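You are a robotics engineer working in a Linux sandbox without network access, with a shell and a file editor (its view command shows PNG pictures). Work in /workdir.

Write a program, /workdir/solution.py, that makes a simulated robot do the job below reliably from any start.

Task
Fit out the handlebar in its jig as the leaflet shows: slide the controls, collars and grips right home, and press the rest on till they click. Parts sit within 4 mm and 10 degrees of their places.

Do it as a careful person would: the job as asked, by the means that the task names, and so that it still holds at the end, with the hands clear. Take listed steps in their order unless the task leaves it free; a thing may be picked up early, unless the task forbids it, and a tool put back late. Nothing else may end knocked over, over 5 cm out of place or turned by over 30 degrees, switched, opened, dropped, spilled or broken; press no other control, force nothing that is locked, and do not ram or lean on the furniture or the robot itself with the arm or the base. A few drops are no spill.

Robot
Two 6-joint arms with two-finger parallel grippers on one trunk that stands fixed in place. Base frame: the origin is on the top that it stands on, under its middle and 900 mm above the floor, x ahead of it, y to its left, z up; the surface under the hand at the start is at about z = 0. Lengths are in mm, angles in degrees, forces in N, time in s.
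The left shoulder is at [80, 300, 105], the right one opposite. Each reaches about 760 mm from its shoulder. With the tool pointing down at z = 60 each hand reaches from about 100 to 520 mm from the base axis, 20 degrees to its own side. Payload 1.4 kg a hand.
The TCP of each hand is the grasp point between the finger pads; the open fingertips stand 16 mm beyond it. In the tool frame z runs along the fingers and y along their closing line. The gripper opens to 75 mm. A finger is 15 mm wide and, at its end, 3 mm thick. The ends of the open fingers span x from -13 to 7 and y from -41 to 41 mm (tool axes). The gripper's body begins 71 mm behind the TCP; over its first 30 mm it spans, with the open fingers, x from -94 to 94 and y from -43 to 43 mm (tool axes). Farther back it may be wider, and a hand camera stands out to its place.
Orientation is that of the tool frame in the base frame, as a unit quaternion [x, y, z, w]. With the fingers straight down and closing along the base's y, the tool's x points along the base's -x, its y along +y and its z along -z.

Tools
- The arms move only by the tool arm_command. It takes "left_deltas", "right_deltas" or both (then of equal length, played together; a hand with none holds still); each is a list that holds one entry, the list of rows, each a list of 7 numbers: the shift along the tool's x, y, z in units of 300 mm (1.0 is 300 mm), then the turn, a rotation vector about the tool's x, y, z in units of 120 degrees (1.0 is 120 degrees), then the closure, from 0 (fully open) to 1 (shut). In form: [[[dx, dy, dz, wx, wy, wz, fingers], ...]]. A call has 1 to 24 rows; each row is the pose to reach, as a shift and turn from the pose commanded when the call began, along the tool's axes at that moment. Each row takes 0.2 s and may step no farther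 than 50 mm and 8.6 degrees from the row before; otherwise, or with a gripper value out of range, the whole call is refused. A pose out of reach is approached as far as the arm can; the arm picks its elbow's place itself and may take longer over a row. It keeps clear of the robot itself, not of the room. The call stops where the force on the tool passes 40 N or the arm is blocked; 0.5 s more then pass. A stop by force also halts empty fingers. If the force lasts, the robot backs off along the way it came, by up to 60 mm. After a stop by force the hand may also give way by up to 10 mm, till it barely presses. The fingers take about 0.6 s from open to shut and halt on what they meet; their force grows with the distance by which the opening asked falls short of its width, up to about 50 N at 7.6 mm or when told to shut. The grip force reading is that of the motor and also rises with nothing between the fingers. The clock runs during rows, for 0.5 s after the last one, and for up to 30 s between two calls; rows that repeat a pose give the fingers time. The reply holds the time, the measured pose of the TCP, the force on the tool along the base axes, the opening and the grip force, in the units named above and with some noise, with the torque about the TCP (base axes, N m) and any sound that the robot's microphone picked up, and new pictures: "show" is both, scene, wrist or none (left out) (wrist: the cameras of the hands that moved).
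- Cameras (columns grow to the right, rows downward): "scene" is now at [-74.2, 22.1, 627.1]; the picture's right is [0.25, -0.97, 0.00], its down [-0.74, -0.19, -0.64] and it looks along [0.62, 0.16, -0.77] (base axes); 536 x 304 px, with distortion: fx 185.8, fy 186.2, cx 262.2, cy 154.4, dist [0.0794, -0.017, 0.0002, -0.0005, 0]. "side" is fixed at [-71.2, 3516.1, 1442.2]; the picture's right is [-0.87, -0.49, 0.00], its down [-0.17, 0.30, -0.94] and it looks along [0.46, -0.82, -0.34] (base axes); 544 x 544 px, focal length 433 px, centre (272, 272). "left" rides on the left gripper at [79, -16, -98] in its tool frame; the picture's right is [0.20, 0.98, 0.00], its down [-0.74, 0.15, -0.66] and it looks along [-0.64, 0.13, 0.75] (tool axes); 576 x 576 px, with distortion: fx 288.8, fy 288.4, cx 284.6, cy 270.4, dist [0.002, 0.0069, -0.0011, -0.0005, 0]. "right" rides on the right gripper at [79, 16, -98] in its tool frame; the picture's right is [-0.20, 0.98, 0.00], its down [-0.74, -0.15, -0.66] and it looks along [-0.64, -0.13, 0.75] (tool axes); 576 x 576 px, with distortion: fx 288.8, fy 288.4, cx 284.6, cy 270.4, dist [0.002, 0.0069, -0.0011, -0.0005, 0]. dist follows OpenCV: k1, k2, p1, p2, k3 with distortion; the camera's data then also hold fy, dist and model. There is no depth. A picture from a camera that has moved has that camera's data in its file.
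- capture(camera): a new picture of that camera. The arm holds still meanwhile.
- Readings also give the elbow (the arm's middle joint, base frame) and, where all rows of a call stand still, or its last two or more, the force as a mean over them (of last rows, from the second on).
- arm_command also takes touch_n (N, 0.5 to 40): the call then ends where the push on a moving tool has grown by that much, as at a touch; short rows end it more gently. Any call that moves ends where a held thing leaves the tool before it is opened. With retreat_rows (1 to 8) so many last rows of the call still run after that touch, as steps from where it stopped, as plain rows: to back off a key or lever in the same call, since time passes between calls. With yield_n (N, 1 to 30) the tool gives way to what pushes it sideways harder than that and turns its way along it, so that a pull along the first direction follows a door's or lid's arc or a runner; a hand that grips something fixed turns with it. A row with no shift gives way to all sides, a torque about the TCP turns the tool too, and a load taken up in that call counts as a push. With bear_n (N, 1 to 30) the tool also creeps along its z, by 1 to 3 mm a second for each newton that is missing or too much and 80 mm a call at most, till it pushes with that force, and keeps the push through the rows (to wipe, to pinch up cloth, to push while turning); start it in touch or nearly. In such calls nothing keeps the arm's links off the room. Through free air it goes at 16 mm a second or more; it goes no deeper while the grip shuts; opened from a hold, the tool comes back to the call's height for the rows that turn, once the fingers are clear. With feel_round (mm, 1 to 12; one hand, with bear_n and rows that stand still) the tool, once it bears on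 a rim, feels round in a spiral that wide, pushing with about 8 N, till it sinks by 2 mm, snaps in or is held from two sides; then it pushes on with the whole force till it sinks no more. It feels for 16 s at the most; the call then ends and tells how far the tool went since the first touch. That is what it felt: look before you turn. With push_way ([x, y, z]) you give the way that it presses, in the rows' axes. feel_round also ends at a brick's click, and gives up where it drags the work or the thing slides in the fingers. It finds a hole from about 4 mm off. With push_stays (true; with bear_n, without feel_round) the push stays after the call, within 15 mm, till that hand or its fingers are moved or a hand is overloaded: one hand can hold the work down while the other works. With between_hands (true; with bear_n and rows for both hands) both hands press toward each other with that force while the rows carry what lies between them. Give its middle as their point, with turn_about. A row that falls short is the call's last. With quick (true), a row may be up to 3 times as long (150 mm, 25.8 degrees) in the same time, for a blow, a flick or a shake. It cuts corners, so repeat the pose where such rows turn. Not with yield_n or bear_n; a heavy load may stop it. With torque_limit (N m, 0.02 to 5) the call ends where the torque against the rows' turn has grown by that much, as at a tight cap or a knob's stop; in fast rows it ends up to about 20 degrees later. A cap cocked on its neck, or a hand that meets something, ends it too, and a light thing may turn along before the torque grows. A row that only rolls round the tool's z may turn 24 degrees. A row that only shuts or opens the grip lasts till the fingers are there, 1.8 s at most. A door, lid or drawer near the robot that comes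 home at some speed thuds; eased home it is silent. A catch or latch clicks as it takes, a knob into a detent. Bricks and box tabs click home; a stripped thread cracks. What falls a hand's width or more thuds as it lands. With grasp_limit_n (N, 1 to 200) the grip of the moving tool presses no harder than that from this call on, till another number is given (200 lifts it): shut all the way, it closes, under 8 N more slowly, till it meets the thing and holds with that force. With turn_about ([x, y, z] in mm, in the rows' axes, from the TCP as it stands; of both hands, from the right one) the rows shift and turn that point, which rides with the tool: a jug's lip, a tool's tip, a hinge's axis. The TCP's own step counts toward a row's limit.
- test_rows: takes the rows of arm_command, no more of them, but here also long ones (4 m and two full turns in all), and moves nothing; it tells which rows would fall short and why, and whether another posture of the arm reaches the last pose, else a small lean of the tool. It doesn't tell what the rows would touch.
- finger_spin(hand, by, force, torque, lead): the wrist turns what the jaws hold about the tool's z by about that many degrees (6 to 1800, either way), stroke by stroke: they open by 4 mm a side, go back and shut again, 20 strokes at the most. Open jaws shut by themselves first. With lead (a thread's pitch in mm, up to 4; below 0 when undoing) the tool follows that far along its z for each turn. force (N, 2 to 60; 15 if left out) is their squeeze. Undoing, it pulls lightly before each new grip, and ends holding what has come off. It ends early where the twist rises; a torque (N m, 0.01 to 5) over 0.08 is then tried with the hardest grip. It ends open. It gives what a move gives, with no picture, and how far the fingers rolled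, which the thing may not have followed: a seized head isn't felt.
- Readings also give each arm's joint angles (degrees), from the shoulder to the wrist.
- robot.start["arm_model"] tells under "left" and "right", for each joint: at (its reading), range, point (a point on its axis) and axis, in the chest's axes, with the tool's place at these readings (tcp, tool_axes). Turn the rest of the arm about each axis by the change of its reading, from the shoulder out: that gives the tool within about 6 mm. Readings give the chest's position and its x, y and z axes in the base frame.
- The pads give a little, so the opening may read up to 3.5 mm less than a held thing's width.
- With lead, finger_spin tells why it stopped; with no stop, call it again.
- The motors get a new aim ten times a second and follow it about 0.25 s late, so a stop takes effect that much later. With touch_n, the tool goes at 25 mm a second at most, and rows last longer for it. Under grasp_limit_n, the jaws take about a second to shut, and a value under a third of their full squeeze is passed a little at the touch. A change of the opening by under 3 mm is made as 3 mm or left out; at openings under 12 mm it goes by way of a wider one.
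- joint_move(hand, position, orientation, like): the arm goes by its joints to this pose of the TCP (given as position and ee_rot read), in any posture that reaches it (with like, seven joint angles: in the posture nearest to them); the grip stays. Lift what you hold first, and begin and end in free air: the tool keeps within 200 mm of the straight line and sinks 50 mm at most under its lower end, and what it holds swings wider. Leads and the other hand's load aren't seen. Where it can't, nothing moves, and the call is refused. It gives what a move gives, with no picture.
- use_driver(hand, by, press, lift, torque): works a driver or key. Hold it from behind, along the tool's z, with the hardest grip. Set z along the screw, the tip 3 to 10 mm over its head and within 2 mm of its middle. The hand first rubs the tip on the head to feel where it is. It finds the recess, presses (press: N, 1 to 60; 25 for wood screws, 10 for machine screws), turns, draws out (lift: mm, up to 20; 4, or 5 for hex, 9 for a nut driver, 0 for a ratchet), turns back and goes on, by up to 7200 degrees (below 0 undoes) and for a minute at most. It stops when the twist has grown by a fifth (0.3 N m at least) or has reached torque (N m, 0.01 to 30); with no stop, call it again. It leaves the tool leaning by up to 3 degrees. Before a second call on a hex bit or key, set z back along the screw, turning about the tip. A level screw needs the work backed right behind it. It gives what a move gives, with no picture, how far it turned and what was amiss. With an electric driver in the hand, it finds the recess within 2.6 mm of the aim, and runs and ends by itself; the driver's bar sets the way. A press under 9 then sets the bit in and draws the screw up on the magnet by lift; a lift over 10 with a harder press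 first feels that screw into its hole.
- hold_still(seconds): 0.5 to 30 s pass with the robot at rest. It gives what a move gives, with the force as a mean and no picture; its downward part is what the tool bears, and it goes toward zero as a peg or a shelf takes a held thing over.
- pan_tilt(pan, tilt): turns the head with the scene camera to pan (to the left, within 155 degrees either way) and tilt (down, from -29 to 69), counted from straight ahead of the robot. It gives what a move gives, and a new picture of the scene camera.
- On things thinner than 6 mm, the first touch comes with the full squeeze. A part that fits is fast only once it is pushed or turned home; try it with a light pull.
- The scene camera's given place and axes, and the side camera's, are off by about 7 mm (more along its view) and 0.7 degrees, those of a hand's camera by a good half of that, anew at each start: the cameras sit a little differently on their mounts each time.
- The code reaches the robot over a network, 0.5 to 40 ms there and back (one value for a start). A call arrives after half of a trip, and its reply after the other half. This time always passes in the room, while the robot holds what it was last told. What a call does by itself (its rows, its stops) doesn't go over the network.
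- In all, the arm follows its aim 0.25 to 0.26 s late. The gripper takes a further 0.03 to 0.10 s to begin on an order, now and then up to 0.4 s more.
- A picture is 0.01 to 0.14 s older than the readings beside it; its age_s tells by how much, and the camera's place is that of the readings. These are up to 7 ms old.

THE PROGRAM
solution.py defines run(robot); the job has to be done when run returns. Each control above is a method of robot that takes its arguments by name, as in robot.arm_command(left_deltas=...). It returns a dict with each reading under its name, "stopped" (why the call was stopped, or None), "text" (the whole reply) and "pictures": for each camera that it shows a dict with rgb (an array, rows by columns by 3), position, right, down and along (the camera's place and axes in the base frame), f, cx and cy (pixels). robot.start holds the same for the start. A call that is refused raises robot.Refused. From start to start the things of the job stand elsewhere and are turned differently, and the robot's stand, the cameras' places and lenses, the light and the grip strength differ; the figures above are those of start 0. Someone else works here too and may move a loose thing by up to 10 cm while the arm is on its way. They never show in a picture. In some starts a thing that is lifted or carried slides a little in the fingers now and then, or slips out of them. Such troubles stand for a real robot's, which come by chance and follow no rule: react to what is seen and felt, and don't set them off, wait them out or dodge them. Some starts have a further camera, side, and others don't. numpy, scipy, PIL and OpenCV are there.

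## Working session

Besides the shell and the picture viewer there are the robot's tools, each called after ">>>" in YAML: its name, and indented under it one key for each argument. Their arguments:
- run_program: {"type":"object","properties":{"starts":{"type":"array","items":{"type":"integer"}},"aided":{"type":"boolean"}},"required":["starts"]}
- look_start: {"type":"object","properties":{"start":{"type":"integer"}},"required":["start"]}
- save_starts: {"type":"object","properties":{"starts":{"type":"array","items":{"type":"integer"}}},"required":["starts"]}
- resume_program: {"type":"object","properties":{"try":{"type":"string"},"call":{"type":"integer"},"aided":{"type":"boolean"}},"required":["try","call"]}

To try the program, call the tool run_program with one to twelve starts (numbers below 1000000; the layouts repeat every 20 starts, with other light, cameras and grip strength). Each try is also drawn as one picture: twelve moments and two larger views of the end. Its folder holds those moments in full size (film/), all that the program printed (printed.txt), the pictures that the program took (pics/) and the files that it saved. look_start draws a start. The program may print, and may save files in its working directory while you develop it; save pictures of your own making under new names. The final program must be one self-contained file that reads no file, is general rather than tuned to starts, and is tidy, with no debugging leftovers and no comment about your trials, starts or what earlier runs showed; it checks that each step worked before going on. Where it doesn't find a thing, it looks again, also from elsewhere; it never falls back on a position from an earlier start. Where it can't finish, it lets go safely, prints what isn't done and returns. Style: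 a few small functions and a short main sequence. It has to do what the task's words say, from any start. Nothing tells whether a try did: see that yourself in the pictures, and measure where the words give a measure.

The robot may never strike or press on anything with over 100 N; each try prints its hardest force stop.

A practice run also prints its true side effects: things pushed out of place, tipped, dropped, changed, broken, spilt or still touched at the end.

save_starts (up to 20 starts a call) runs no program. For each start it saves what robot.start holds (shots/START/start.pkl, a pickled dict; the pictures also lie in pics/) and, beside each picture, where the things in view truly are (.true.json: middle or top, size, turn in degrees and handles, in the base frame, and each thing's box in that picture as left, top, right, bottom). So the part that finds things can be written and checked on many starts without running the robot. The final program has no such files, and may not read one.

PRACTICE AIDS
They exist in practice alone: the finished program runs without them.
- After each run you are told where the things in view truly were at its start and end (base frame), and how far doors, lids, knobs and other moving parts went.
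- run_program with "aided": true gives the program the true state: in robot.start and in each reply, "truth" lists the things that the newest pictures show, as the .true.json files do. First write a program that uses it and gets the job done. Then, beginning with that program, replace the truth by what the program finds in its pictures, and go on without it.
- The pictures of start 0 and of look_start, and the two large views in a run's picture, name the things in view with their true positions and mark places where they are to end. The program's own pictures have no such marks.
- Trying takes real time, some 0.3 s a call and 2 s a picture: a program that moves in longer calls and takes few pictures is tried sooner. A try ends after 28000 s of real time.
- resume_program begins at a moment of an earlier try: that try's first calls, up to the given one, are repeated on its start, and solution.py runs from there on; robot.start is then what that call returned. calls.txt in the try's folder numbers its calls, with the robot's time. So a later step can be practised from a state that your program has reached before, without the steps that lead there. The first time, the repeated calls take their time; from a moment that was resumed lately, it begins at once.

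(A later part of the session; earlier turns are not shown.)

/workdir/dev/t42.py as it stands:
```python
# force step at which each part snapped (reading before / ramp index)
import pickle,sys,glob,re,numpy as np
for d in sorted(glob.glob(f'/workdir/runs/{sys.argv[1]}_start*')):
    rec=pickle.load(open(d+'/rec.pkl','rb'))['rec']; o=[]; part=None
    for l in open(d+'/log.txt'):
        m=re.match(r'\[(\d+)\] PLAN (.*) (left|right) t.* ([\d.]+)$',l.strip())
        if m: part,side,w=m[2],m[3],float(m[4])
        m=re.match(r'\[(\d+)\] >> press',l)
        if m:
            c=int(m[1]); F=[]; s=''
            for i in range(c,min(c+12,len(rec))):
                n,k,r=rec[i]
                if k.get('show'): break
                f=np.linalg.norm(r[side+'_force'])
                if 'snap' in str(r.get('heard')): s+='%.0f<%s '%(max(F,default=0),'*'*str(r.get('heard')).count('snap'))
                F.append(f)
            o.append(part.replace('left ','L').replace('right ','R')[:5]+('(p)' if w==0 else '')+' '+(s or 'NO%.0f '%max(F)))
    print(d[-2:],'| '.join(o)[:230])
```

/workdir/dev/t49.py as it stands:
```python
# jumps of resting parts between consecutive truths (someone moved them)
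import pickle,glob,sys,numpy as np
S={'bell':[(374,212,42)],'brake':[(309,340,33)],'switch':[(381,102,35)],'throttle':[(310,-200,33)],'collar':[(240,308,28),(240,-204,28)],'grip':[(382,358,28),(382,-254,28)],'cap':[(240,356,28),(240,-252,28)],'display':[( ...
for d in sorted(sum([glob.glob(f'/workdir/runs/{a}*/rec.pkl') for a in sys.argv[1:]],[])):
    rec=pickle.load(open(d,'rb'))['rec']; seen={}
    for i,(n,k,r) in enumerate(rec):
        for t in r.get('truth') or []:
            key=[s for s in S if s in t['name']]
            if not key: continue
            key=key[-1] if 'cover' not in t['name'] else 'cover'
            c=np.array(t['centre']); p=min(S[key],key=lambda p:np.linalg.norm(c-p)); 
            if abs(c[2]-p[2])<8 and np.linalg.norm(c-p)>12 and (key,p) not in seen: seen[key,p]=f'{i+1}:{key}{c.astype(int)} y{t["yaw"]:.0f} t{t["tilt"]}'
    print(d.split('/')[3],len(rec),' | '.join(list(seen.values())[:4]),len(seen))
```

```bash
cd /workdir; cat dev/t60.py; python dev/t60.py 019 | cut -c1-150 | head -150
```

```text
# TRY lines: in/out by truth vs variant and vs has_caught
import re,sys,glob,collections,numpy as np
Z={'display':113,'cover':115,'key':114,'lamp':110,'right signal':102,'left signal':102}
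T=collections.defaultdict(list)
for f in sorted(glob.glob(f'/workdir/runs/{sys.argv[1]}_*/log.txt')):
    for l in open(f):
        m=re.match(r'\[(\d+)\] TRY (.*) \| (\d) (\d) (\d+) (\S+) (\S+) (\S+) (\S+) \| \[(.*?)\] true-est \[(.*)\] yaw (\S+) tilt (\S+) z (\S+)',l)
        if not m: continue
        name=m[2]; d=np.array(m[11].split(),float); off=np.array(m[10].split(),float)
        mid={'display':6.9,'cover':8.25,'key':7.3,'lamp':-3.5}.get(name,11.65)
        z=float(m[14])+mid+d[2]+94-Z[name]
        T[name].append(dict(run=f[-10:-8],call=int(m[1]),var=int(m[3]),c=int(m[4]),heard=float(m[6]),miss=np.array([m[7],m[8],m[9]],float),off=off,d=d,z=z,tilt=float(m[13])))
for k,v in T.items():
    print(k, ' '.join('V%d %d/%d'%(var,sum(x['z']<2.6 for x in v if x['var']==var and x['off'].any()),sum(1 for x in v if x['var']==var and x['off'].any())) for var in range(3)),'real %d/%d'%(sum(x['z']<2.6 for x in v if not x['off'].any()),sum(1 for x in v if not x['off'].any())))
    I=np.array([x['miss'] for x in v if x['z']<2.6]); print('   in: mean',I.mean(0).round(1),'sd',I.std(0).round(1),'max across',np.hypot(I[:,1],I[:,2]).max().round(1),'z',collections.Counter(round(x['z']) for x in v).most_common())
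    for x in v:
        if x['z']>=2.6 or not x['c']: print('     ',x['run'],x['call'],'V',x['var'],'c',x['c'],'z %.1f'%x['z'],'tilt',x['tilt'],x['miss'],'off',x['off'],'d',x['d'],'WRONG' if x['c']==(x['z']>=2.6) else '')
display V0 6/6 V1 6/6 V2 6/6 real 9/45
   in: mean [-0.4 -0.3  0.6] sd [1.1 0.2 0.2] max across 1.1 z [(5, 30), (1, 17), (2, 10), (6, 5), (4, 1)]
      53 77 V 2 c 0 z 6.0 tilt 2.0 [-4.4  1.9  3.7] off [0. 0.] d [ 1.  -0.3 -0.7] 
      54 80 V 2 c 0 z 5.1 tilt 1.0 [-4.2 -9.9  2.3] off [0. 0.] d [-0.3  1.1 -0.1] 
      54 89 V 2 c 0 z 5.0 tilt 3.0 [  7.3 -10.2   8.1] off [0. 0.] d [-0.1  0.6 -0.4] 
      57 57 V 2 c 0 z 5.0 tilt 2.0 [-6.8 -6.5  0.8] off [0. 0.] d [-0.5  1.6 -0.2] 
      57 68 V 2 c 0 z 5.0 tilt 1.0 [-0.6 -4.5  3.9] off [0. 0.] d [0.5 0.5 0.1] 
      57 75 V 2 c 0 z 5.1 tilt 1.0 [-8.1  0.7  0.7] off [0. 0.] d [-0.3  0.4 -0.5] 
      57 84 V 2 c 0 z 5.1 tilt 2.0 [-1.  -0.2  3.7] off [0. 0.] d [-0.3  0.6  0.1] 
      57 95 V 2 c 0 z 5.1 tilt 1.0 [-2.   1.1  3.4] off [0. 0.] d [ 1.1  0.9 -0.1] 
      57 104 V 2 c 0 z 4.0 tilt 2.0 [-0.3 -5.7  3.9] off [0. 0.] d [ 1.3  0.6 -0.8] 
      57 118 V 2 c 0 z 5.1 tilt 1.0 [-6.4  1.   1.2] off [0. 0.] d [-0.3  0.2 -0.2] 
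      57 127 V 2 c 0 z 5.1 tilt 2.0 [-1.2  0.1  3.6] off [0. 0.] d [0.  0.5 0.1] 
      57 136 V 2 c 0 z 5.0 tilt 1.0 [-0.9 -0.8  3.8] off [0. 0.] d [1.1 1.6 0. ] 
      57 145 V 2 c 0 z 5.0 tilt 1.0 [-0.8 -0.8  3.8] off [0. 0.] d [1.1 0.9 0. ] 
      57 156 V 2 c 0 z 5.0 tilt 1.0 [-6.1  2.1  1.9] off [0. 0.] d [-0.3 -0.2 -0.6] 
      57 167 V 2 c 0 z 6.0 tilt 2.0 [-3.7  0.7  3.6] off [0. 0.] d [-0.1  0.3  0. ] 
      57 181 V 2 c 0 z 5.0 tilt 2.0 [-0.3 -5.9  4. ] off [0. 0.] d [1.1 0.6 0.1] 
      57 192 V 2 c 0 z 5.1 tilt 1.0 [-1.8 -0.7  3.4] off [0. 0.] d [ 0.3 -0.1 -0. ] 
      57 201 V 2 c 0 z 5.0 tilt 1.0 [-6.4  1.   1.5] off [0. 0.] d [-0.2  0.3 -0.5] 
      57 210 V 2 c 0 z 5.1 tilt 2.0 [-1.5 -0.1  3.5] off [0. 0.] d [-0.2  1.   0.1] 
      57 219 V 2 c 0 z 5.1 tilt 1.0 [-1.7  1.3  3.7] off [0. 0.] d [ 0.2  0.2 -0.2] 
      57 228 V 2 c 0 z 5.1 tilt 2.0 [-1.  -5.   3.8] off [0. 0.] d [ 1.  0. -0.] 
      57 244 V 2 c 0 z 5.0 tilt 1.0 [-6.1  0.9  1.3] off [0. 0.] d [-0.4  0.4 -0.1] 
      57 255 V 2 c 0 z 5.0 tilt 2.0 [-1.3 -1.3  3.7] off [0. 0.] d [-0.3  0.3 -0.1] 
      57 264 V 2 c 0 z 5.0 tilt 1.0 [-1.1 -0.6  3.6] off [0. 0.] d [0.3 0.5 0. ] 
      57 273 V 2 c 0 z 5.0 tilt 1.0 [-0.7 -0.9  4. ] off [0. 0.] d [ 1.  -0.1 -0.1] 
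      57 284 V 2 c 0 z 5.0 tilt 1.0 [-6.7  0.9  1. ] off [0. 0.] d [-0.3 -0.1 -0.2] 
      57 293 V 2 c 0 z 5.0 tilt 2.0 [-1.5  0.8  3.5] off [0. 0.] d [-0.2  0.2 -0. ] 
      57 306 V 2 c 0 z 6.1 tilt 2.0 [-7.3 -7.8  1.7] off [0. 0.] d [ 0.4  0.2 -0. ] 
      57 317 V 2 c 0 z 5.0 tilt 1.0 [-1.  -0.6  3.7] off [0. 0.] d [ 0.2 -0.3  0. ] 
      57 326 V 2 c 0 z 5.0 tilt 1.0 [-6.1  2.1  1.7] off [0. 0.] d [-0.2 -0.2 -0.5] 
      57 335 V 2 c 0 z 5.0 tilt 2.0 [-1.4  0.5  3.5] off [0. 0.] d [0.4 0.2 0.1] 
      57 344 V 2 c 0 z 5.0 tilt 1.0 [-1.8  1.8  3.9] off [0. 0.] d [ 0.7  0.3 -0.5] 
      57 355 V 2 c 0 z 5.1 tilt 1.0 [-1.9  1.5  4. ] off [0. 0.] d [ 0.4  0.3 -0.6] 
      57 369 V 2 c 1 z 6.0 tilt 1.0 [-5.3  0.5  2.6] off [0. 0.] d [0.1 0.6 0.1] WRONG
      62 70 V 2 c 0 z 6.0 tilt 1.0 [-4.3  2.1  4.1] off [0. 0.] d [ 0.2  0.  -1. ] 
      63 79 V 2 c 0 z 5.1 tilt 1.0 [-5.2  2.2  3.4] off [0. 0.] d [ 0.4 -1.8 -2. ] 
cover V0 10/12 V1 3/12 V2 10/12 real 10/12
   in: mean [-0.4 -0.3  0.4] sd [0.4 0.4 0.1] max across 0.8 z [(1, 33), (4, 8), (5, 6), (3, 1)]
      52 125 V 1 c 1 z 4.0 tilt 1.0 [-4.4  0.5  1.7] off [-0.1  1.2] d [ 0.8 -0.7 -0.5] WRONG
      53 118 V 2 c 1 z 5.0 tilt 1.0 [-4.8 -1.3  1.5] off [ 0.8 -0.9] d [-1.1 -1.5  0.3] WRONG
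      53 142 V 1 c 0 z 4.0 tilt 1.0 [-5.   3.1  1.3] off [ 0.8 -0.9] d [-0.4 -0.3 -0.6] 
      54 143 V 0 c 0 z 5.0 tilt 0.0 [-4.5 -4.7  3.7] off [-1.1 -0.5] d [ 2.3 -0.7 -1.2] 
      54 153 V 1 c 0 z 5.0 tilt 1.0 [-2.9 -3.9  5.2] off [-1.1 -0.5] d [ 2.4 -0.6 -1.4] 
      55 143 V 1 c 0 z 5.0 tilt 0.0 [-4.2 -3.   2.3] off [1.2 0.2] d [ 0.3 -0.2 -0. ] 
      56 134 V 1 c 0 z 5.0 tilt 1.0 [-2.9 -2.3  3.7] off [0.9 0.8] d [-0.1 -0.3 -0.3] 
      57 412 V 0 c 1 z 3.0 tilt 1.0 [-1.8  0.2  1.9] off [0.4 1.1] d [ 0.4 -0.7 -0.2] WRONG
      57 422 V 1 c 1 z 4.0 tilt 1.0 [-3.9  0.4  1.8] off [0.4 1.1] d [ 0.4 -1.8 -0.2] WRONG
      58 120 V 2 c 0 z 5.0 tilt 1.0 [-0.6  2.7  4.4] off [ 1.2 -0.1] d [-0.8 -0.   0.5] 
      58 146 V 1 c 0 z 4.0 tilt 1.0 [-1.5  3.8  3.2] off [ 1.2 -0.1] d [-0.2 -0.1 -0. ] 
      58 160 V 2 c 1 z 4.0 tilt 2.0 [-2.3 -0.1  1.9] off [0. 0.] d [ 1.2 -1.1  0.5] WRONG
      62 115 V 1 c 1 z 4.0 tilt 1.0 [-4.5  0.7  0.9] off [ 0.2 -1.2] d [ 0.4 -0.8  0.2] WRONG
      62 141 V 2 c 1 z 4.0 tilt 1.0 [-3.5  0.2  1.6] off [0. 0.] d [ 1.2 -1.   0.2] WRONG
      63 122 V 1 c 1 z 4.0 tilt 1.0 [-3.7 -0.5  2.1] off [-0.7  1. ] d [ 1.7  0.3 -0.4] WRONG
key V0 10/10 V1 10/10 V2 9/10 real 10/10
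   in: mean [-1.1 -0.5  0.4] sd [1.6 0.6 0.3] max across 1.5 z [(1, 35), (0, 3), (5, 1), (-1, 1)]
      53 211 V 2 c 0 z 5.1 tilt 2.0 [ -5.7 -10.4  -0.9] off [1.2 0.3] d [-3.  -0.6  1.6] 
lamp V0 11/11 V1 2/11 V2 11/11 real 12/12
   in: mean [0.3 0.7 1.3] sd [2.1 0.2 0.5] max across 2.7 z [(1, 35), (4, 9), (2, 1)]
      54 268 V 1 c 0 z 4.0 tilt 1.0 [-2.6  2.3  2.4] off [ 1.2 -0.1] d [1.3 1.4 0.3] 
      55 292 V 1 c 0 z 4.1 tilt 2.0 [-2.8  2.2  2.2] off [ 1.  -0.7] d [1.3 1.3 0.4] 
      56 291 V 1 c 1 z 4.1 tilt 2.0 [-4.2  1.3  0.7] off [-0.1 -1.2] d [-0.2  3.2  0.8] WRONG
      57 553 V 1 c 1 z 4.1 tilt 2.0 [-3.8  0.3  2.1] off [-1.2 -0.3] d [ 1.6  0.1 -0.1] WRONG
      58 268 V 1 c 1 z 4.0 tilt 2.0 [-4.4 -0.5  2.2] off [-1.1  0.5] d [ 1.9 -0.3 -0.6] WRONG
      59 273 V 1 c 1 z 4.1 tilt 2.0 [-3.9  1.8  1.8] off [ 1.2 -0.1] d [1.1 1.3 0.1] WRONG
      60 241 V 1 c 0 z 4.0 tilt 2.0 [-2.6  1.2  2.7] off [-0.2 -1.2] d [1.3 1.5 0. ] 
      62 256 V 1 c 1 z 4.1 tilt 2.0 [-3.9  1.   2.3] off [-1.2 -0. ] d [ 1.3  0.3 -0.3] WRONG
      63 276 V 1 c 1 z 4.0 tilt 1.0 [-3.2  1.5  1.4] off [ 0.3 -1.2] d [0.7 2.4 0.7] WRONG
right signal V0 11/12 V1 7/12 V2 9/12 real 13/21
   in: mean [0.3 0.2 0.4] sd [3.7 3.2 3.1] max across 18.4 z [(0, 23), (4, 15), (1, 13), (2, 3), (5, 1), (3, 1), (-5, 1)]
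      54 347 V 0 c 0 z 4.2 tilt 2.0 [ 1.6 -5.9  4.5] off [0.7 1. ] d [-0.6 -1.5  1. ] 
      54 359 V 1 c 0 z 4.0 tilt 0.0 [-4.2 -2.9 -0.7] off [0.7 1. ] d [-1.2 -2.   1.6] 
      55 351 V 2 c 0 z 1.0 tilt 1.0 [-1.1  1.1 -4.1] off [-0.7 -0.9] d [1.6 4.3 3.1] WRONG
      56 338 V 0 c 0 z 1.2 tilt 4.0 [10.1 -7.6  5.7] off [ 0.9 -0.8] d [ 0.2 -0.6  0.1] WRONG
      56 352 V 1 c 0 z 4.0 tilt 2.0 [-5.8  3.3  1.7] off [ 0.9 -0.8] d [ 0.9  0.8 -0.7] 
      56 367 V 2 c 0 z 1.2 tilt 5.0 [10.7 -7.8  5.8] off [ 0.9 -0.8] d [-1.2 -0.9  0.2] WRONG
      56 383 V 2 c 0 z 0.2 tilt 5.0 [10.2 10.1  4. ] off [0. 0.] d [-0.4 -1.1  0.6] WRONG
      56 392 V 2 c 0 z 4.0 tilt 3.0 [-3.4  3.   2.3] off [0. 0.] d [ 0.9 -1.5  0. ] 
      56 405 V 2 c 0 z 5.2 tilt 5.0 [ 4.1 -6.2  6.4] off [0. 0.] d [-0.7 -0.1  0.7] 
      56 418 V 2 c 0 z 4.0 tilt 3.0 [-5.  -2.6  1.6] off [0. 0.] d [ 0.7  0.2 -0.2] 
      56 429 V 2 c 0 z 2.2 tilt 5.0 [10.1 -8.5  6.3] off [0. 0.] d [-0.5 -0.5  0.5] WRONG
      56 438 V 2 c 1 z 4.0 tilt 3.0 [-4.5  1.3  1.9] off [0. 0.] d [ 0.7  0.3 -0.1] WRONG
      57 602 V 1 c 1 z 4.0 tilt 0.0 [-2.4 -1.4  1.3] off [-0.3  1.2] d [ 1.  -2.8  1. ] WRONG
      57 615 V 2 c 0 z 4.0 tilt 1.0 [-3.3  3.9 -0.5] off [-0.3  1.2] d [ 0.5 -2.5  1.6] 
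      57 627 V 2 c 0 z 4.0 tilt 2.0 [-6.4 -1.5 -2.5] off [0. 0.] d [ 0.7 -1.8  0.5] 
      59 346 V 2 c 0 z 4.2 tilt 1.0 [-2.9  6.4  0.8] off [-0.8  0.9] d [ 0.7 -1.1  1. ] 
      59 359 V 2 c 0 z 4.0 tilt 1.0 [-3.2  5.3  0.7] off [0. 0.] d [ 0.7 -1.3  0.8] 
      60 330 V 1 c 1 z 4.0 tilt 0.0 [-5.  -2.  -0.4] off [ 1.2 -0.3] d [ 0.4 -1.1  0.8] WRONG
      60 340 V 2 c 0 z 4.0 tilt 1.0 [-7.   0.7 -2.1] off [0. 0.] d [-0.1 -1.4  1. ] 
      62 315 V 1 c 1 z 4.0 tilt 0.0 [-4.4 -2.1  0.4] off [0.2 1.2] d [ 0.  -1.6  0.2] WRONG
      62 323 V 2 c 1 z 3.0 tilt 0.0 [-0.8  1.7  2. ] off [0.2 1.2] d [ 0.5 -1.4  0.6] WRONG
      62 337 V 0 c 0 z -4.8 tilt 4.0 [ -4.2  10.4 -15.2] off [0.2 1.2] d [ 0.1 -1.5  1.4] WRONG
      62 353 V 2 c 0 z 4.2 tilt 3.0 [-8.7 -1.5 -5.5] off [0. 0.] d [-0.5 -1.9  0.9] 
left signal V0 10/12 V1 6/12 V2 6/12 real 15/24
   in: mean [ 0.8 -0.   0.7] sd [5.1 1.8 1.4] max across 8.1 z [(4, 22), (0, 21), (1, 15), (3, 1), (-4, 1)]
      52 401 V 1 c 0 z 4.2 tilt 1.0 [-3.7 -6.4  4.6] off [-0.2 -1.2] d [ 4.8  1.8 -2.1] 
      55 417 V 2 c 0 z 4.0 tilt 1.0 [-2.9 -5.7  2. ] off [-0.7 -1. ] d [-1.   0.3  0.5] 
      55 445 V 1 c 0 z 4.0 tilt 1.0 [-0.6  4.9  3.5] off [-0.7 -1. ] d [ 0.  -0.1  0.3] 
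      55 457 V 2 c 1 z 3.0 tilt 0.0 [-0.1 -0.6  2.1] off [0. 0.] d [-1.8  0.6  0.6] WRONG
      56 603 V 1 c 1 z 4.0 tilt 0.0 [-2.9  1.   0.9] off [0.5 1.1] d [-0.3 -1.   1. ] WRONG
      56 612 V 2 c 0 z 4.0 tilt 1.0 [-2.2  6.   0.8] off [0.5 1.1] d [-0.3 -2.1  1.6] 
      56 626 V 0 c 0 z 4.0 tilt 1.0 [-3.2  2.9 -0.7] off [0.5 1.1] d [-1.  -3.   2.2] 
      56 636 V 2 c 0 z 4.0 tilt 1.0 [-2.   5.7  0.2] off [0. 0.] d [-1.  -3.2  2.2] 
      57 690 V 2 c 0 z 4.0 tilt 3.0 [-1.1  3.7  3.1] off [ 0.5 -1.1] d [-0.5 -0.4  0.3] 
      57 715 V 2 c 0 z 4.0 tilt 2.0 [-2.2  4.9  1.9] off [0. 0.] d [-2.   0.6  0.9] 
      58 455 V 2 c 0 z 4.2 tilt 2.0 [-3.6 -8.4  2.4] off [0. 0.] d [ 0.5  0.7 -0. ] 
      58 470 V 2 c 0 z 0.0 tilt 3.0 [14.3  2.7  5.2] off [0. 0.] d [-1.  -0.1  0.6] WRONG
      58 481 V 2 c 0 z 4.0 tilt 1.0 [-2.9  5.9  2.4] off [0. 0.] d [-0.2  0.5  0.2] 
      58 490 V 2 c 0 z 0.2 tilt 3.0 [12.9 -6.1  5.4] off [0. 0.] d [-1.1  1.3 -0. ] WRONG
      60 400 V 1 c 0 z 4.2 tilt 2.0 [-0.3 -9.7  2.3] off [ 0.9 -0.8] d [-3.8  1.8  1.5] 
      60 411 V 2 c 0 z 4.0 tilt 2.0 [-0.9 -8.6  1.7] off [ 0.9 -0.8] d [-4.   1.7  1.7] 
      60 427 V 2 c 0 z 4.0 tilt 1.0 [-1.5 -3.5  1.2] off [0. 0.] d [-4.4  1.5  1.9] 
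      61 393 V 0 c 0 z 4.0 tilt 1.0 [-3.7 -4.8  1.3] off [1.  0.7] d [-0.7  0.1  0.6] 
      61 406 V 1 c 0 z 4.0 tilt 1.0 [-2.1 -4.1  1.9] off [1.  0.7] d [-1.2  1.   0.9] 
      61 417 V 2 c 0 z 4.0 tilt 1.0 [-1.6 -4.8  1.8] off [1.  0.7] d [-1.7  0.3  1.3] 
      61 428 V 2 c 0 z 4.0 tilt 1.0 [-1.6 -7.4  1.8] off [0. 0.] d [-2.   0.8  1.2] 
      62 430 V 1 c 0 z 4.0 tilt 1.0 [-3.1 -5.3  3.7] off [-1.1  0.4] d [ 5.9 -0.2 -1. ] 
      62 443 V 2 c 0 z 4.0 tilt 2.0 [-3.5 -6.6  3.2] off [0. 0.] d [ 6.3 -0.5 -0.8] 
      62 454 V 2 c 0 z -3.8 tilt 3.0 [17.4  4.6  3.5] off [0. 0.] d [ 4.3 -1.7 -0.5] WRONG
      62 463 V 2 c 0 z 4.0 tilt 1.0 [-5.9  3.2  2.7] off [0. 0.] d [ 5.9 -0.4 -1.4] 
      62 476 V 2 c 0 z 0.2 tilt 3.0 [ 7.9 -5.9  3.6] off [0. 0.] d [ 4.1 -0.3 -0.3] WRONG
      63 401 V 2 c 0 z 4.0 tilt 3.0 [-3.5  2.5  3.3] off [0.7 1. ] d [ 5.3 -1.6 -0.9] 
```

```bash
cd /workdir; cat dev/rp.py; cat dev/t66.py; cat dev/t67.py; ls runs
```

```text
# helpers for recorded runs: Run(name).shot(call) / .picture(call) / .fits ; CLI: rp.py out scale cols [-f] run:call[:x0,y0,x1,y1] ...
import pickle,sys,os,glob
exec(open('/workdir/dev/core.py').read()); np.set_printoptions(precision=1,suppress=True,linewidth=220)
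def v6(T):
    v = between(np.eye(4), T); return np.r_[v[:3], np.degrees(v[3:])]
def shapes(g): return [((FINGERS[n] if n in FINGERS else globals()[n]),T) for n,T in g if n is not None]
class Run:
    def __init__(s,name):
        s.dir=f'/workdir/runs/{name}'; d=pickle.load(open(s.dir+'/rec.pkl','rb')); s.rec,s.fits=d['rec'],d['fits']
        files=sorted((f for f in glob.glob(s.dir+'/pics/*.png') if not os.path.basename(f).startswith('000')),key=lambda f:(int(os.path.basename(f).split('_')[0]),f))
        calls=[(i+1,c) for i,(n,k,r) in enumerate(s.rec) for c in sorted(r.get('pictures') or {})]
        s.files=dict(zip(calls,files)); s.side={i:c for i,c in calls}
        if len(calls)!=len(files): print('pics',len(files),'calls',len(calls))
    def shot(s,call,side=None):
        side=side or s.side[call]; return dict(s.rec[call-1][2]['pictures'][side],rgb=cv2.imread(s.files[call,side])[...,::-1].copy())
    def picture(s,call,side=None): return Picture(s.shot(call,side))
def overlay(P,items,sc,box=None):
    x0,y0,x1,y1=box or (0,0,*P.size); im=cv2.resize(P.rgb[y0:y1,x0:x1,::-1],None,fx=sc,fy=sc,interpolation=cv2.INTER_CUBIC)
    for group,T,others,col in items:
        pts,_=P.visible(group,T,others)
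        for u,v in (P.project(carry(T,pts))-(x0,y0)+0.5)*sc: cv2.circle(im,(int(u),int(v)),0 if sc<1.5 else 1,col,-1)
    return im[::-1,::-1].copy()
def sheet(out,ims,cols):
    H=max(i.shape[0] for i in ims); W=max(i.shape[1] for i in ims); ims=[cv2.copyMakeBorder(i,0,H-i.shape[0],0,W-i.shape[1],0) for i in ims]
    while len(ims)%cols: ims.append(np.zeros_like(ims[0]))
    cv2.imwrite(out,np.vstack([np.hstack(ims[r:r+cols]) for r in range(0,len(ims),cols)]))
if __name__=='__main__':
    a=sys.argv[1:]; fit='-f' in a; a=[x for x in a if x!='-f']; runs={}; ims=[]; box=None
    for spec in a[3:]:
        p=spec.split(':')
        if p[0]: name=p[0]
        R=runs.get(name) or runs.setdefault(name,Run(name)); call=int(p[1])
        if len(p)>2: box=tuple(map(int,p[2].split(',')))
        items=[(shapes(f['group']),f['out'][0],shapes(f['others']),(0,255,255) if f['group'][0][0]=='JIG' else (255,0,255)) for f in R.fits if f['call']==call and fit]
        im=overlay(R.picture(call),items,float(a[1]),box); cv2.putText(im,f'{name[-2:]}:{call}',(3,14),0,0.5,(0,255,255),1); ims.append(im)
    sheet(a[0],ims,int(a[2]))
# refit the signal's / key's shape to views in which the jig gives the camera's pose and the truth gives the part's
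exec(open('/workdir/dev/scene.py').read())
dotted=lambda q:np.zeros((1,3)); Picture.search=lambda s,p,n,T,sp:T
kind=sys.argv[1]; V=[]
for s in range(52,64):
    R=Run(f'019_start{s}'); L=states(R); n={}
    for c,e in L.items():
        if kind not in e['name'] or norm(e['rel'][:3])>45: continue
        F=[f for f in R.fits if f['call']==c]; J=[f for f in F if f['group'][0][0]=='JIG']; P=[f for f in F if f['group'][0][0]==kind.upper()]
        if not J or not P or max(f['out'][2] for f in J)<0.66: continue
        if e['tag']=='held' and (e['rel'][2]<9 or e['tilt']>13): continue
        k=(e['name'],e['tag']); n[k]=n.get(k,0)+1
        if n[k]>(3 if e['tag']=='held' else 1): continue
        W=max(J,key=lambda f:f['out'][2])['out'][0]; T=P[0]['out'][0].copy()
        home=[p for p in leaflet() if p.name==e['name']][0].home if not V else V[0]['homes'][e['name']]
        T[:3,3]=carry(W,home[:3,3]+e['rel'][:3]+e['d'])
        V.append(dict(pic=R.picture(c),T0=T,T=T,others=shapes(P[0]['others']),tag=k,s=s,c=c,homes=V[0]['homes'] if V else {p.name:p.home for p in leaflet()}))
print(len(V))
def signal(p):
    r,z0,z1,top,rp,zb,flat=p
    return Shape(lathe([(0,z0),(r,z0)]+[(flat+(r-flat)*np.cos(a),z1+(top-z1)*np.sin(a)) for a in np.linspace(0,np.pi/2,6)]+[(0,top)]),lathe([(0,zb),(rp,zb),(rp,z0)]))
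def key(p):
    r,zb,z1,top,rt=p
    return Shape(lathe([(0,zb),(r,zb),(r,z1),(rt,top),(0,top)]))
make=globals()[kind]; p=np.array({'signal':[9.9,5.8,16.3,23.3,6.2,0,0.1],'key':[6.8,0,13.2,14.6,5.4]}[kind])
def cost(p):
    S=make(p); out=[]
    for v in V:
        pts,nr=v['pic'].visible([(S,np.eye(4))],v['T'],v['others'])
        if len(pts)<5: continue
        off,st=v['pic'].nearest_edges(v['pic'].project(carry(v['T'],pts)),nr,3)
        out.append(np.mean(np.minimum(st/0.3,1)/(1+(off/1.0)**2)))
    return -np.mean(out)
def refit(p,free=False):
    S=make(p); E=collections.defaultdict(list)
    for v in V:
        ray=np.r_[unit(carry(inv(v['T0']),np.zeros(3))),0,0,0]
        T,_,q=v['pic'].fit([(S,np.eye(4))],v['T0'],doubt(0.4,(1,1,0.01))+(16*np.outer(ray,ray) if free else 0),v['others'])
        if not free: v['T']=T
        E[v['tag']].append((norm(T[:3,3])-norm(v['T0'][:3,3]),q,*between(v['T0'],T)[:3]))
    for k,e in E.items(): print('  ',k,len(e),'depth %.1f sd %.1f q %.2f'%(np.mean(e,0)[0],np.std(e,0)[0],np.mean(e,0)[1]),np.mean(e,0)[2:])
import collections
refit(p,True)
for it,step in enumerate((0.6,0.6,0.3,0.3,0.15)):
    with open(os.devnull,'w') as f:
        so=sys.stdout; sys.stdout=f; refit(p); sys.stdout=so
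    best=cost(p)
    for i in range(len(p)):
        for sg in (1,-1):
            moved=False
            while True:
                t=p.copy(); t[i]+=sg*step; c=cost(t) if t[-1]>0 else 0
                if c>=best: break
                p,best,moved=t,c,True
            if moved: break
    print(p.round(2).tolist(),round(best,3),flush=True)
refit(p,True)
# jumps of the part in the hand between successive looks, in free air
import re,sys,glob,numpy as np
for run in sys.argv[1:]:
  for f in sorted(glob.glob(f'/workdir/runs/{run}_*/log.txt')):
    prev=None; touched=False
    for l in open(f):
        if re.search(r'>> (press|slide|let_go|recover)|TRY',l): prev=None
        if 'PLAN' in l: prev=None; n=0
        m=re.match(r'\[(\d+)\] (held|seen) (.*) q (.*) rel \[(.*?)\] tcp \[(.*?)\].* op (\S+)(?: true-est \[(.*)\] yaw (\S+) tilt (\S+))?',l)
        if not m: continue
        t=np.array(m[6].split(),float); d=np.array((m[8] or '0 0 0').split(),float); n+=m[2]=='held'
        if prev and m[2]=='held' and n<4 and m[3]==prev[0] and (np.linalg.norm(t-prev[1])>4.5 or np.linalg.norm(d-prev[2])>5.5):
            print(f.split('/')[3],m[1],m[3],'look',n,'q',m[4],'tcp',prev[1],'->',t,'d',prev[2],'->',d,'op',m[7],'tilt',m[10])
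        prev=(m[3],t,d)
002_start1
003_start0
004_start0
005_start0
005_start3
006_start0
007_start0
007_start2
007_start5
008_start0
008_start2
009_start0
009_start2
010_start0
010_start1
010_start2
010_start3
011_start10
011_start11
011_start12
011_start13
011_start14
011_start15
011_start16
011_start4
011_start6
011_start7
011_start8
011_start9
012_start20
012_start21
012_start22
012_start23
012_start24
012_start25
012_start26
012_start27
012_start28
012_start29
012_start30
012_start31
013_start32
013_start33
013_start34
013_start35
013_start36
013_start37
013_start38
013_start39
013_start40
013_start41
013_start42
013_start43
014_start32
014_start33
014_start34
014_start35
014_start36
014_start37
014_start38
014_start39
014_start40
014_start41
014_start42
014_start43
015_start38
015_start41
015_start43
017_start32
017_start34
017_start39
017_start40
017_start44
017_start45
017_start46
017_start47
017_start48
017_start49
017_start50
017_start51
019_start52
019_start53
019_start54
019_start55
019_start56
019_start57
019_start58
019_start59
019_start60
019_start61
019_start62
019_start63
```

```bash
cd /workdir; cat dev/scene.py; python dev/t67.py 017 019 | cut -c1-220; python dev/t49.py 017 | cut -c1-200; python dev/t42.py 019 | cut -c1-250
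```

```text
# reconstructs the scene of recorded runs from the truth: for each picture call, side, fitted parts, held part
exec(open('/workdir/dev/rp.py').read().split("if __name__")[0]); import re
exec('KNOWN'+open('/workdir/dev/hooks.py').read().split('\nKNOWN')[1].split('\nmain')[0])
O=np.array([250,70,94.])
def mid(p,T): sk=carry(T,p.shape.skin); return (sk.min(0)+sk.max(0))/2
def start_of(name):
    f=f'/workdir/shots/{int(name.split("start")[1])}/start.pkl'
    class R: start=pickle.load(open(f,'rb'))
    return R
def states(R):
    """yields call, side, reply, info(tag, part name, true centre), parts status dict name->'mat'|'fit'|'other'"""
    L={}
    for l in open(R.dir+'/log.txt'):
        m=re.match(r'\[(\d+)\] (held|seen|UNSEEN) (.*) q (.*) rel \[(.*?)\] tcp \[(.*?)\].* true-est \[(.*)\] yaw (\S+) tilt (\S+)',l)
        if m: L[int(m[1])]=dict(tag=m[2],name=m[3],q=m[4],rel=np.array(m[5].split(),float),tcp=np.array(m[6].split(),float),d=np.array(m[7].split(),float),yaw=float(m[8]),tilt=float(m[9]))
    return L
END={'light switch':(-5,-65),'bell':(-4,65),'throttle':(-10,-83),'left collar':(0,97),'right collar':(0,-97),'left grip':(0,152),'right grip':(0,-152),'left end cap':(0,209.4),'right end cap':(0,-209.6),'display':(6,0),'cover':(6,0),'key':(-40,0),'lamp':(67,0)}
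def key_of(p): return {'end cap':'cap','signal':'signal','lever':'brake'}.get(p.name.split(' ',1)[-1],p.name.split()[-1])
def truth_of(p,truth,near):
    k=key_of(p); c=[t for t in truth or [] if k in t['name'] and (k not in('grip','display') or t['name'].split()[-1]==k)]
    return min(c,key=lambda t:norm(t['centre']-O-near),default=None)
def rest(p):
    return p.at_rest()
def walk(name):
    """yields (call, side, reply, kw, parts, work(log entry or None), shift) for every call; parts carry .state"""
    R=Run(name); L=states(R); parts=leaflet(); byname={p.name:p for p in parts}; order=[]
    for l in open(R.dir+'/log.txt'):
        m=re.match(r'\[(\d+)\] PLAN (.*) (left|right) t',l)
        if m: order.append((int(m[1]),m[2]))
    for p in parts:
        p.start=pose(np.r_[np.subtract(KNOWN[p.name],(250,70)),0],p.home[:3,:3])@p.lying; p.pose=p.start; p.state='mat'; p.true=mid(p,p.start); p.begun=False
    shift=np.zeros(3)
    for i,(n,k,r) in enumerate(R.rec):
        c=i+1; work=[nm for cc,nm in order if cc<c][-1:] ; e=L.get(c)
        for nm in work: byname[nm].begun=True
        if k.get('show'):
            for p in parts:
                tr=r.get('truth') or []
                if p.shape is SIGNAL:
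                    o=[x for x in parts if x.shape is SIGNAL and x is not p][0]
                    tr=[t for t in tr if norm(t['centre']-O-o.true)>3 or p.name not in work and norm(t['centre']-O-p.true)<norm(t['centre']-O-o.true)]
                    if p.name not in work: tr=[t for t in tr if norm(t['centre']-O-p.true)<8]
                t=truth_of(p,tr,p.true)
                if t is not None and (np.sign(t['centre'][1]-70)==np.sign(p.true[1]) or p.shape not in(COLLAR,GRIP,CAP)): p.true=t['centre']-O
            done=[p for p in parts if p.begun and p.name not in work and norm((p.true-mid(p,rest(p))-shift)[[0,2]])<8 and abs((p.true-mid(p,rest(p))-shift)[1])<12]
            use=[p for p in done if p.shape not in (BRAKE,SIGNAL)]
            if len(use)>2:
                E=np.array([p.true[:2]-END[p.name] for p in use]); Y=np.array([END[p.name][1] for p in use])
                a,b=np.linalg.lstsq(np.c_[np.ones(len(Y)),Y],E[:,0],rcond=None)[0]; at=byname[work[0]].home[1,3] if work else 0
                shift=np.array([(a+b*at)*(abs(E[:,0]).max()>1),np.mean(E[:,1])*(abs(np.mean(E[:,1]))>0.6),0])
            for p in parts:
                if p in done: p.state,p.pose='fit',rest(p)
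                elif norm(p.true-mid(p,p.start))<6: p.state,p.pose='mat',p.start
                else: p.state,p.pose='other',pose(p.true-mid(p,pose(R=p.home[:3,:3])),p.home[:3,:3])
            if e:
                p=byname[e['name']]; e['part']=p
                if p.state=='fit' and (e['tag']=='held'): p.state='other'
        yield c,R.side.get(c),r,k,parts,e,shift,R
class Replay(View):
    def __init__(s,arm,shot):
        Picture.__init__(s,shot); s.camera=arm.tool()@arm.mount; s.hand=[(shape,inv(arm.mount)@T) for shape,T in hand(arm.opening)]
def movers(arms,k):
    return [a for sd,a in arms.items() if sd+'_deltas' in k or k.get('hand')==sd]
def seat(arm,R,c):
    f=[f for f in R.fits if f['call']==c and f['group'][0][0]=='JIG']
    if len(f)>=5 and f[4]['spread'][0,0]>150:
        T=inv(f[4]['guess'])@inv(arm.mount); arm.base=T@inv(arm.foot@arm.chain(arm.q)[0]); arm.located=True
017_start34 494 lamp look 2 q j53 55 80 tcp [0.6 3.7 9.1] -> [ 0.8  1.4 15.8] d [-1.2 -0.2 -1.1] -> [-2.8 -1.6 -1.4] op 31.9 tilt 0
017_start34 638 brake lever look 1 q 74 61 tcp [ 2.  10.  41.7] -> [13.   6.9  9.5] d [-1.4  4.3 -4.5] -> [-1.9  2.  -3.7] op 58.5 tilt 10
017_start39 540 lamp look 1 q 44 72 tcp [ 0.9  3.7 10.8] -> [ 1.   0.7 18.8] d [0.1 0.4 0.6] -> [ 0.  -1.8 -0.7] op 31.9 tilt 1
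017_start39 714 brake lever look 1 q 47 58 tcp [15.4 11.8 11.3] -> [11.7  8.3 11. ] d [ 1.1  6.4 -3. ] -> [-2.5 10.2 -2.6] op 57.8 tilt 10
017_start39 731 brake lever look 1 q 75 75 tcp [ 7.   2.6 43.3] -> [13.6  7.3  9.9] d [-0.7  1.8 -3.1] -> [-0.1  0.9 -4.2] op 58.9 tilt 10
017_start39 804 brake lever look 1 q 71 48 tcp [ 8.8  5.7 45.4] -> [13.1  7.   9.6] d [-0.9  2.5 -0.8] -> [-0.8  2.7 -2.8] op 58.5 tilt 8
017_start40 553 left signal look 2 q 73 75 tcp [-5.8 -2.5 24.4] -> [-5.6 -2.6 24.7] d [-4.  -1.8 -0.4] -> [ 2.1 -4.4  0.4] op 19.0 tilt 1
017_start40 598 brake lever look 1 q 68 42 tcp [ 8.2  2.7 43.8] -> [14.   7.6 10.9] d [ 0.3 -0.7 -4.9] -> [ 1.4 -0.5 -4. ] op 58.9 tilt 10
017_start44 204 right grip look 2 q j68 75 74 tcp [0.1 5.  8.9] -> [0.1 5.  8.9] d [-1.6  2.2 -2.1] -> [ 1.4 -0.4  1.8] op 30.4 tilt 90
017_start44 484 left signal look 2 q 47 48 tcp [-8.  -4.3 23.3] -> [-8.  -3.9 23.6] d [-2.6 -0.3  0.2] -> [ 1.9 -4.3  0.3] op 19.0 tilt 1
017_start48 537 left signal look 2 q 75 68 tcp [-6.9 -3.7 23.9] -> [-6.8 -3.6 24.2] d [-1.8  1.3 -0.7] -> [ 1.9 -2.8  0.1] op 18.9 tilt 1
017_start49 578 left signal look 2 q 74 77 tcp [-6.3 -3.2 24.2] -> [-6.1 -3.2 24.5] d [-2.7  1.4 -0.9] -> [ 1.7 -3.2  0. ] op 18.5 tilt 1
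017_start49 653 brake lever look 1 q 51 54 tcp [ 9.9  4.  42.7] -> [11.7  6.6 11.2] d [2.9 4.  0.2] -> [-0.1  6.  -1.4] op 58.0 tilt 10
017_start51 94 throttle look 1 q 66 63 tcp [ -9.3 -10.    0. ] -> [-9.8 -7.9  7.4] d [ 1.6 -0.3  0.9] -> [1.5 1.9 0.8] op 50.8 tilt 2
017_start51 449 key look 1 q j61 17 36 tcp [-2.5 -1.4 34. ] -> [-2.5  0.3 34. ] d [-0.2 -1.6 -2.3] -> [ -0.    0.5 -35.5] op 0.0 tilt 0
017_start51 451 key look 2 q j58 22 70 tcp [-2.5  0.3 34. ] -> [ 8.5  1.5 44.2] d [ -0.    0.5 -35.5] -> [  8.4  -5.3 -14.9] op 0.0 tilt 0
017_start51 453 key look 3 q j53 62 70 tcp [ 8.5  1.5 44.2] -> [13.1  0.4 47.2] d [  8.4  -5.3 -14.9] -> [  4.2  -3.1 -10.6] op 0.0 tilt 0
017_start51 488 key look 1 q j62 11 57 tcp [-3.2 -1.6 34. ] -> [13.   1.5 46.6] d [-0.5 -1.6 -1.7] -> [ 14.5  -6.8 -21.6] op 0.0 tilt 0
017_start51 490 key look 2 q j58 32 63 tcp [13.   1.5 46.6] -> [20.8  1.2 52.9] d [ 14.5  -6.8 -21.6] -> [  7.3  -3.7 -17.5] op 0.0 tilt 0
017_start51 492 key look 3 q j64 57 65 tcp [20.8  1.2 52.9] -> [25.4  0.4 55.2] d [  7.3  -3.7 -17.5] -> [  2.7  -2.  -10.8] op 0.0 tilt 0
017_start51 542 key look 1 q j58 16 59 tcp [-2.3 -0.6 34.2] -> [13.8  3.  46.8] d [-0.9 -0.3 -1.9] -> [ 13.6  -6.4 -21.2] op 0.0 tilt 0
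017_start51 544 key look 2 q j61 18 67 tcp [13.8  3.  46.8] -> [22.8  4.9 53.7] d [ 13.6  -6.4 -21.2] -> [  6.5  -3.6 -17.2] op 0.0 tilt 0
017_start51 546 key look 3 q j66 72 68 tcp [22.8  4.9 53.7] -> [27.6  5.1 56.1] d [  6.5  -3.6 -17.2] -> [ 1.8 -1.7 -8.9] op 0.0 tilt 0
017_start51 629 key look 1 q j56 10 56 tcp [-2.2 -0.2 34.2] -> [ -6.2 -12.   29. ] d [ 0.3 -1.  -1.6] -> [ -8.9  -9.1 -39.8] op 0.0 tilt 0
017_start51 631 key look 2 q j58 11 70 tcp [ -6.2 -12.   29. ] -> [ 3.5 -9.  39.5] d [ -8.9  -9.1 -39.8] -> [  9.5  -3.2 -12.4] op 0.0 tilt 0
017_start51 633 key look 3 q j62 72 88 tcp [ 3.5 -9.  39.5] -> [ 8.  -8.  43.1] d [  9.5  -3.2 -12.4] -> [  6.3  -3.1 -11.5] op 0.0 tilt 0
019_start52 50 display look 1 q 76 76 tcp [ 7.2 -1.8 27.5] -> [-0.1 -1.3 27.7] d [-0.5  0.5  0.6] -> [-0.9  0.8 -0.2] op 48.7 tilt 2
019_start52 372 left signal look 1 q 54 57 tcp [-6.9 -3.6 54.9] -> [-6.3 -4.8 24.6] d [1.6 0.7 0.8] -> [ 3.3 -1.  -0.2] op 17.9 tilt 0
019_start53 237 lamp look 1 q j66 41 72 tcp [-0.1  4.8 11.6] -> [ 0.4 -1.9 21.8] d [1.1 1.5 2.1] -> [ 1.  -3.  -1.5] op 31.7 tilt 1
019_start53 395 left signal look 1 q 58 55 tcp [-5.9 -4.3 53.9] -> [-6.  -4.  25.7] d [1.4 1.7 0.6] -> [ 2.5  0.5 -0.5] op 18.0 tilt 2
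019_start54 31 display look 1 q 65 63 tcp [ 1.5  9.3 55.4] -> [ 0.1  7.4 24.7] d [1.6 1.6 0.1] -> [ 1.1 -0.1  0.2] op 49.2 tilt 0
019_start56 36 display look 1 q 51 52 tcp [-2.  11.5 56.4] -> [-0.1  8.  24.8] d [-0.5  2.2  0.2] -> [-0.5  2.3 -1.1] op 49.2 tilt 0
019_start57 661 left signal look 1 q 60 58 tcp [-7.5 -2.3 56. ] -> [-6.4 -3.7 24.1] d [-0.6  0.7  0.5] -> [-0.8  0.4 -0.8] op 19.5 tilt 6
019_start58 35 display look 1 q 72 68 tcp [ 7.4  1.6 30.3] -> [-0.3  2.  30. ] d [3.1 2.8 0.2] -> [ 1.6  2.1 -0.7] op 48.6 tilt 3
019_start62 61 display look 1 q 68 66 tcp [-8.2  6.  52. ] -> [ 0.2  5.5 24. ] d [0.3 0.4 0.3] -> [-0.5 -0.6 -0.2] op 49.0 tilt 1
019_start62 104 cover look 2 q j75 86 87 tcp [-4.3 -0.  22.8] -> [-4.3 -0.  22.9] d [1.2 6.1 2. ] -> [-0.3 -0.1 -0.2] op 53.2 tilt 1
017_start32 1021 1:grip[240 308  28] y162 t90 | 1:grip[ 240 -204   28] y-5 t90 | 1020:signal[ 358 -153   24] y-84 t1 3
017_start34 646 1:grip[240 308  28] y162 t90 | 1:grip[ 240 -204   28] y-5 t90 2
017_start39 819 1:grip[240 308  28] y162 t90 | 1:grip[ 240 -204   28] y-5 t90 | 453:cover[ 307 -246   21] y-91 t0 | 715:cap[252 333  23] y98 t163 4
017_start40 606 1:grip[240 308  28] y162 t90 | 1:grip[ 240 -204   28] y-5 t90 2
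017_start44 707 1:grip[240 308  28] y162 t90 | 3:grip[ 240 -204   28] y-5 t90 | 683:signal[355 129  23] y-26 t49 3
017_start45 877 1:grip[240 308  28] y162 t90 | 1:grip[ 240 -204   28] y-5 t90 2
017_start46 404 1:grip[240 308  28] y162 t90 | 1:grip[ 240 -204   28] y-5 t90 | 313:display[321 178  19] y-89 t0 3
017_start47 177 1:grip[240 308  28] y162 t90 | 3:grip[ 240 -204   28] y-5 t90 2
017_start48 669 1:grip[240 308  28] y162 t90 | 1:grip[ 240 -204   28] y-5 t90 2
017_start49 661 1:grip[240 308  28] y162 t90 | 3:grip[ 240 -204   28] y-5 t90 2
017_start50 745 1:grip[240 308  28] y162 t90 | 1:grip[ 240 -204   28] y-5 t90 | 450:cap[234 343  28] y4 t90 | 450:display[369 144  20] y-91 t0 10
017_start51 678 1:grip[240 308  28] y162 t90 | 1:grip[ 240 -204   28] y-5 t90 2
52 displ 23<* | cover 14<* | key 8<* | lamp 19<* | Rsign 20<* | Lsign 22<* 
53 displ 23<* | cover 20<* | key 0<* | lamp NO33 | Rsign 15<* | Lsign 20<* 
54 displ 23<* | cover 18<* | key 8<* | lamp 13<* | Rsign 18<* | Lsign 19<* 
55 cover 18<* | key 10<* | lamp 6<* | Rsign 23<* | Lsign 18<* 
56 displ 21<* | cover 17<* | key 8<* | lamp 7<* | Rsign NO33 | Rsign(p) NO30 | Rsign(p) NO31 | Rsign(p) NO31 | Rsign(p) NO30 | Rsign(p) NO32 | Lsign 17<* 
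57 displ NO34 | cover 13<* | key NO7 | lamp 18<* | Rsign 12<* | Lsign 23<* 
58 displ 24<* | cover 16<* | key 7<* | lamp 13<* | Rsign 18<* | Lsign 14<* 
59 displ 21<* | cover 7<* | key 8<* | lamp 6<* | Rsign 12<* | Lsign 18<* 
60 displ 22<* | cover 18<* | key 9<* | lamp 14<* | Rsign 14<* | Lsign 6<* 
61 cover 21<* | key NO5 | lamp 14<* | Rsign 12<* | Lsign 15<* 
62 displ 21<* | cover 18<* | key 8<* | lamp 7<* | Rsign 15<* | Lsign 9<* 
63 displ 22<* | cover 13<* | key 8<* | lamp 12<* | Rsign 14<* | Lsign 16<* 
```

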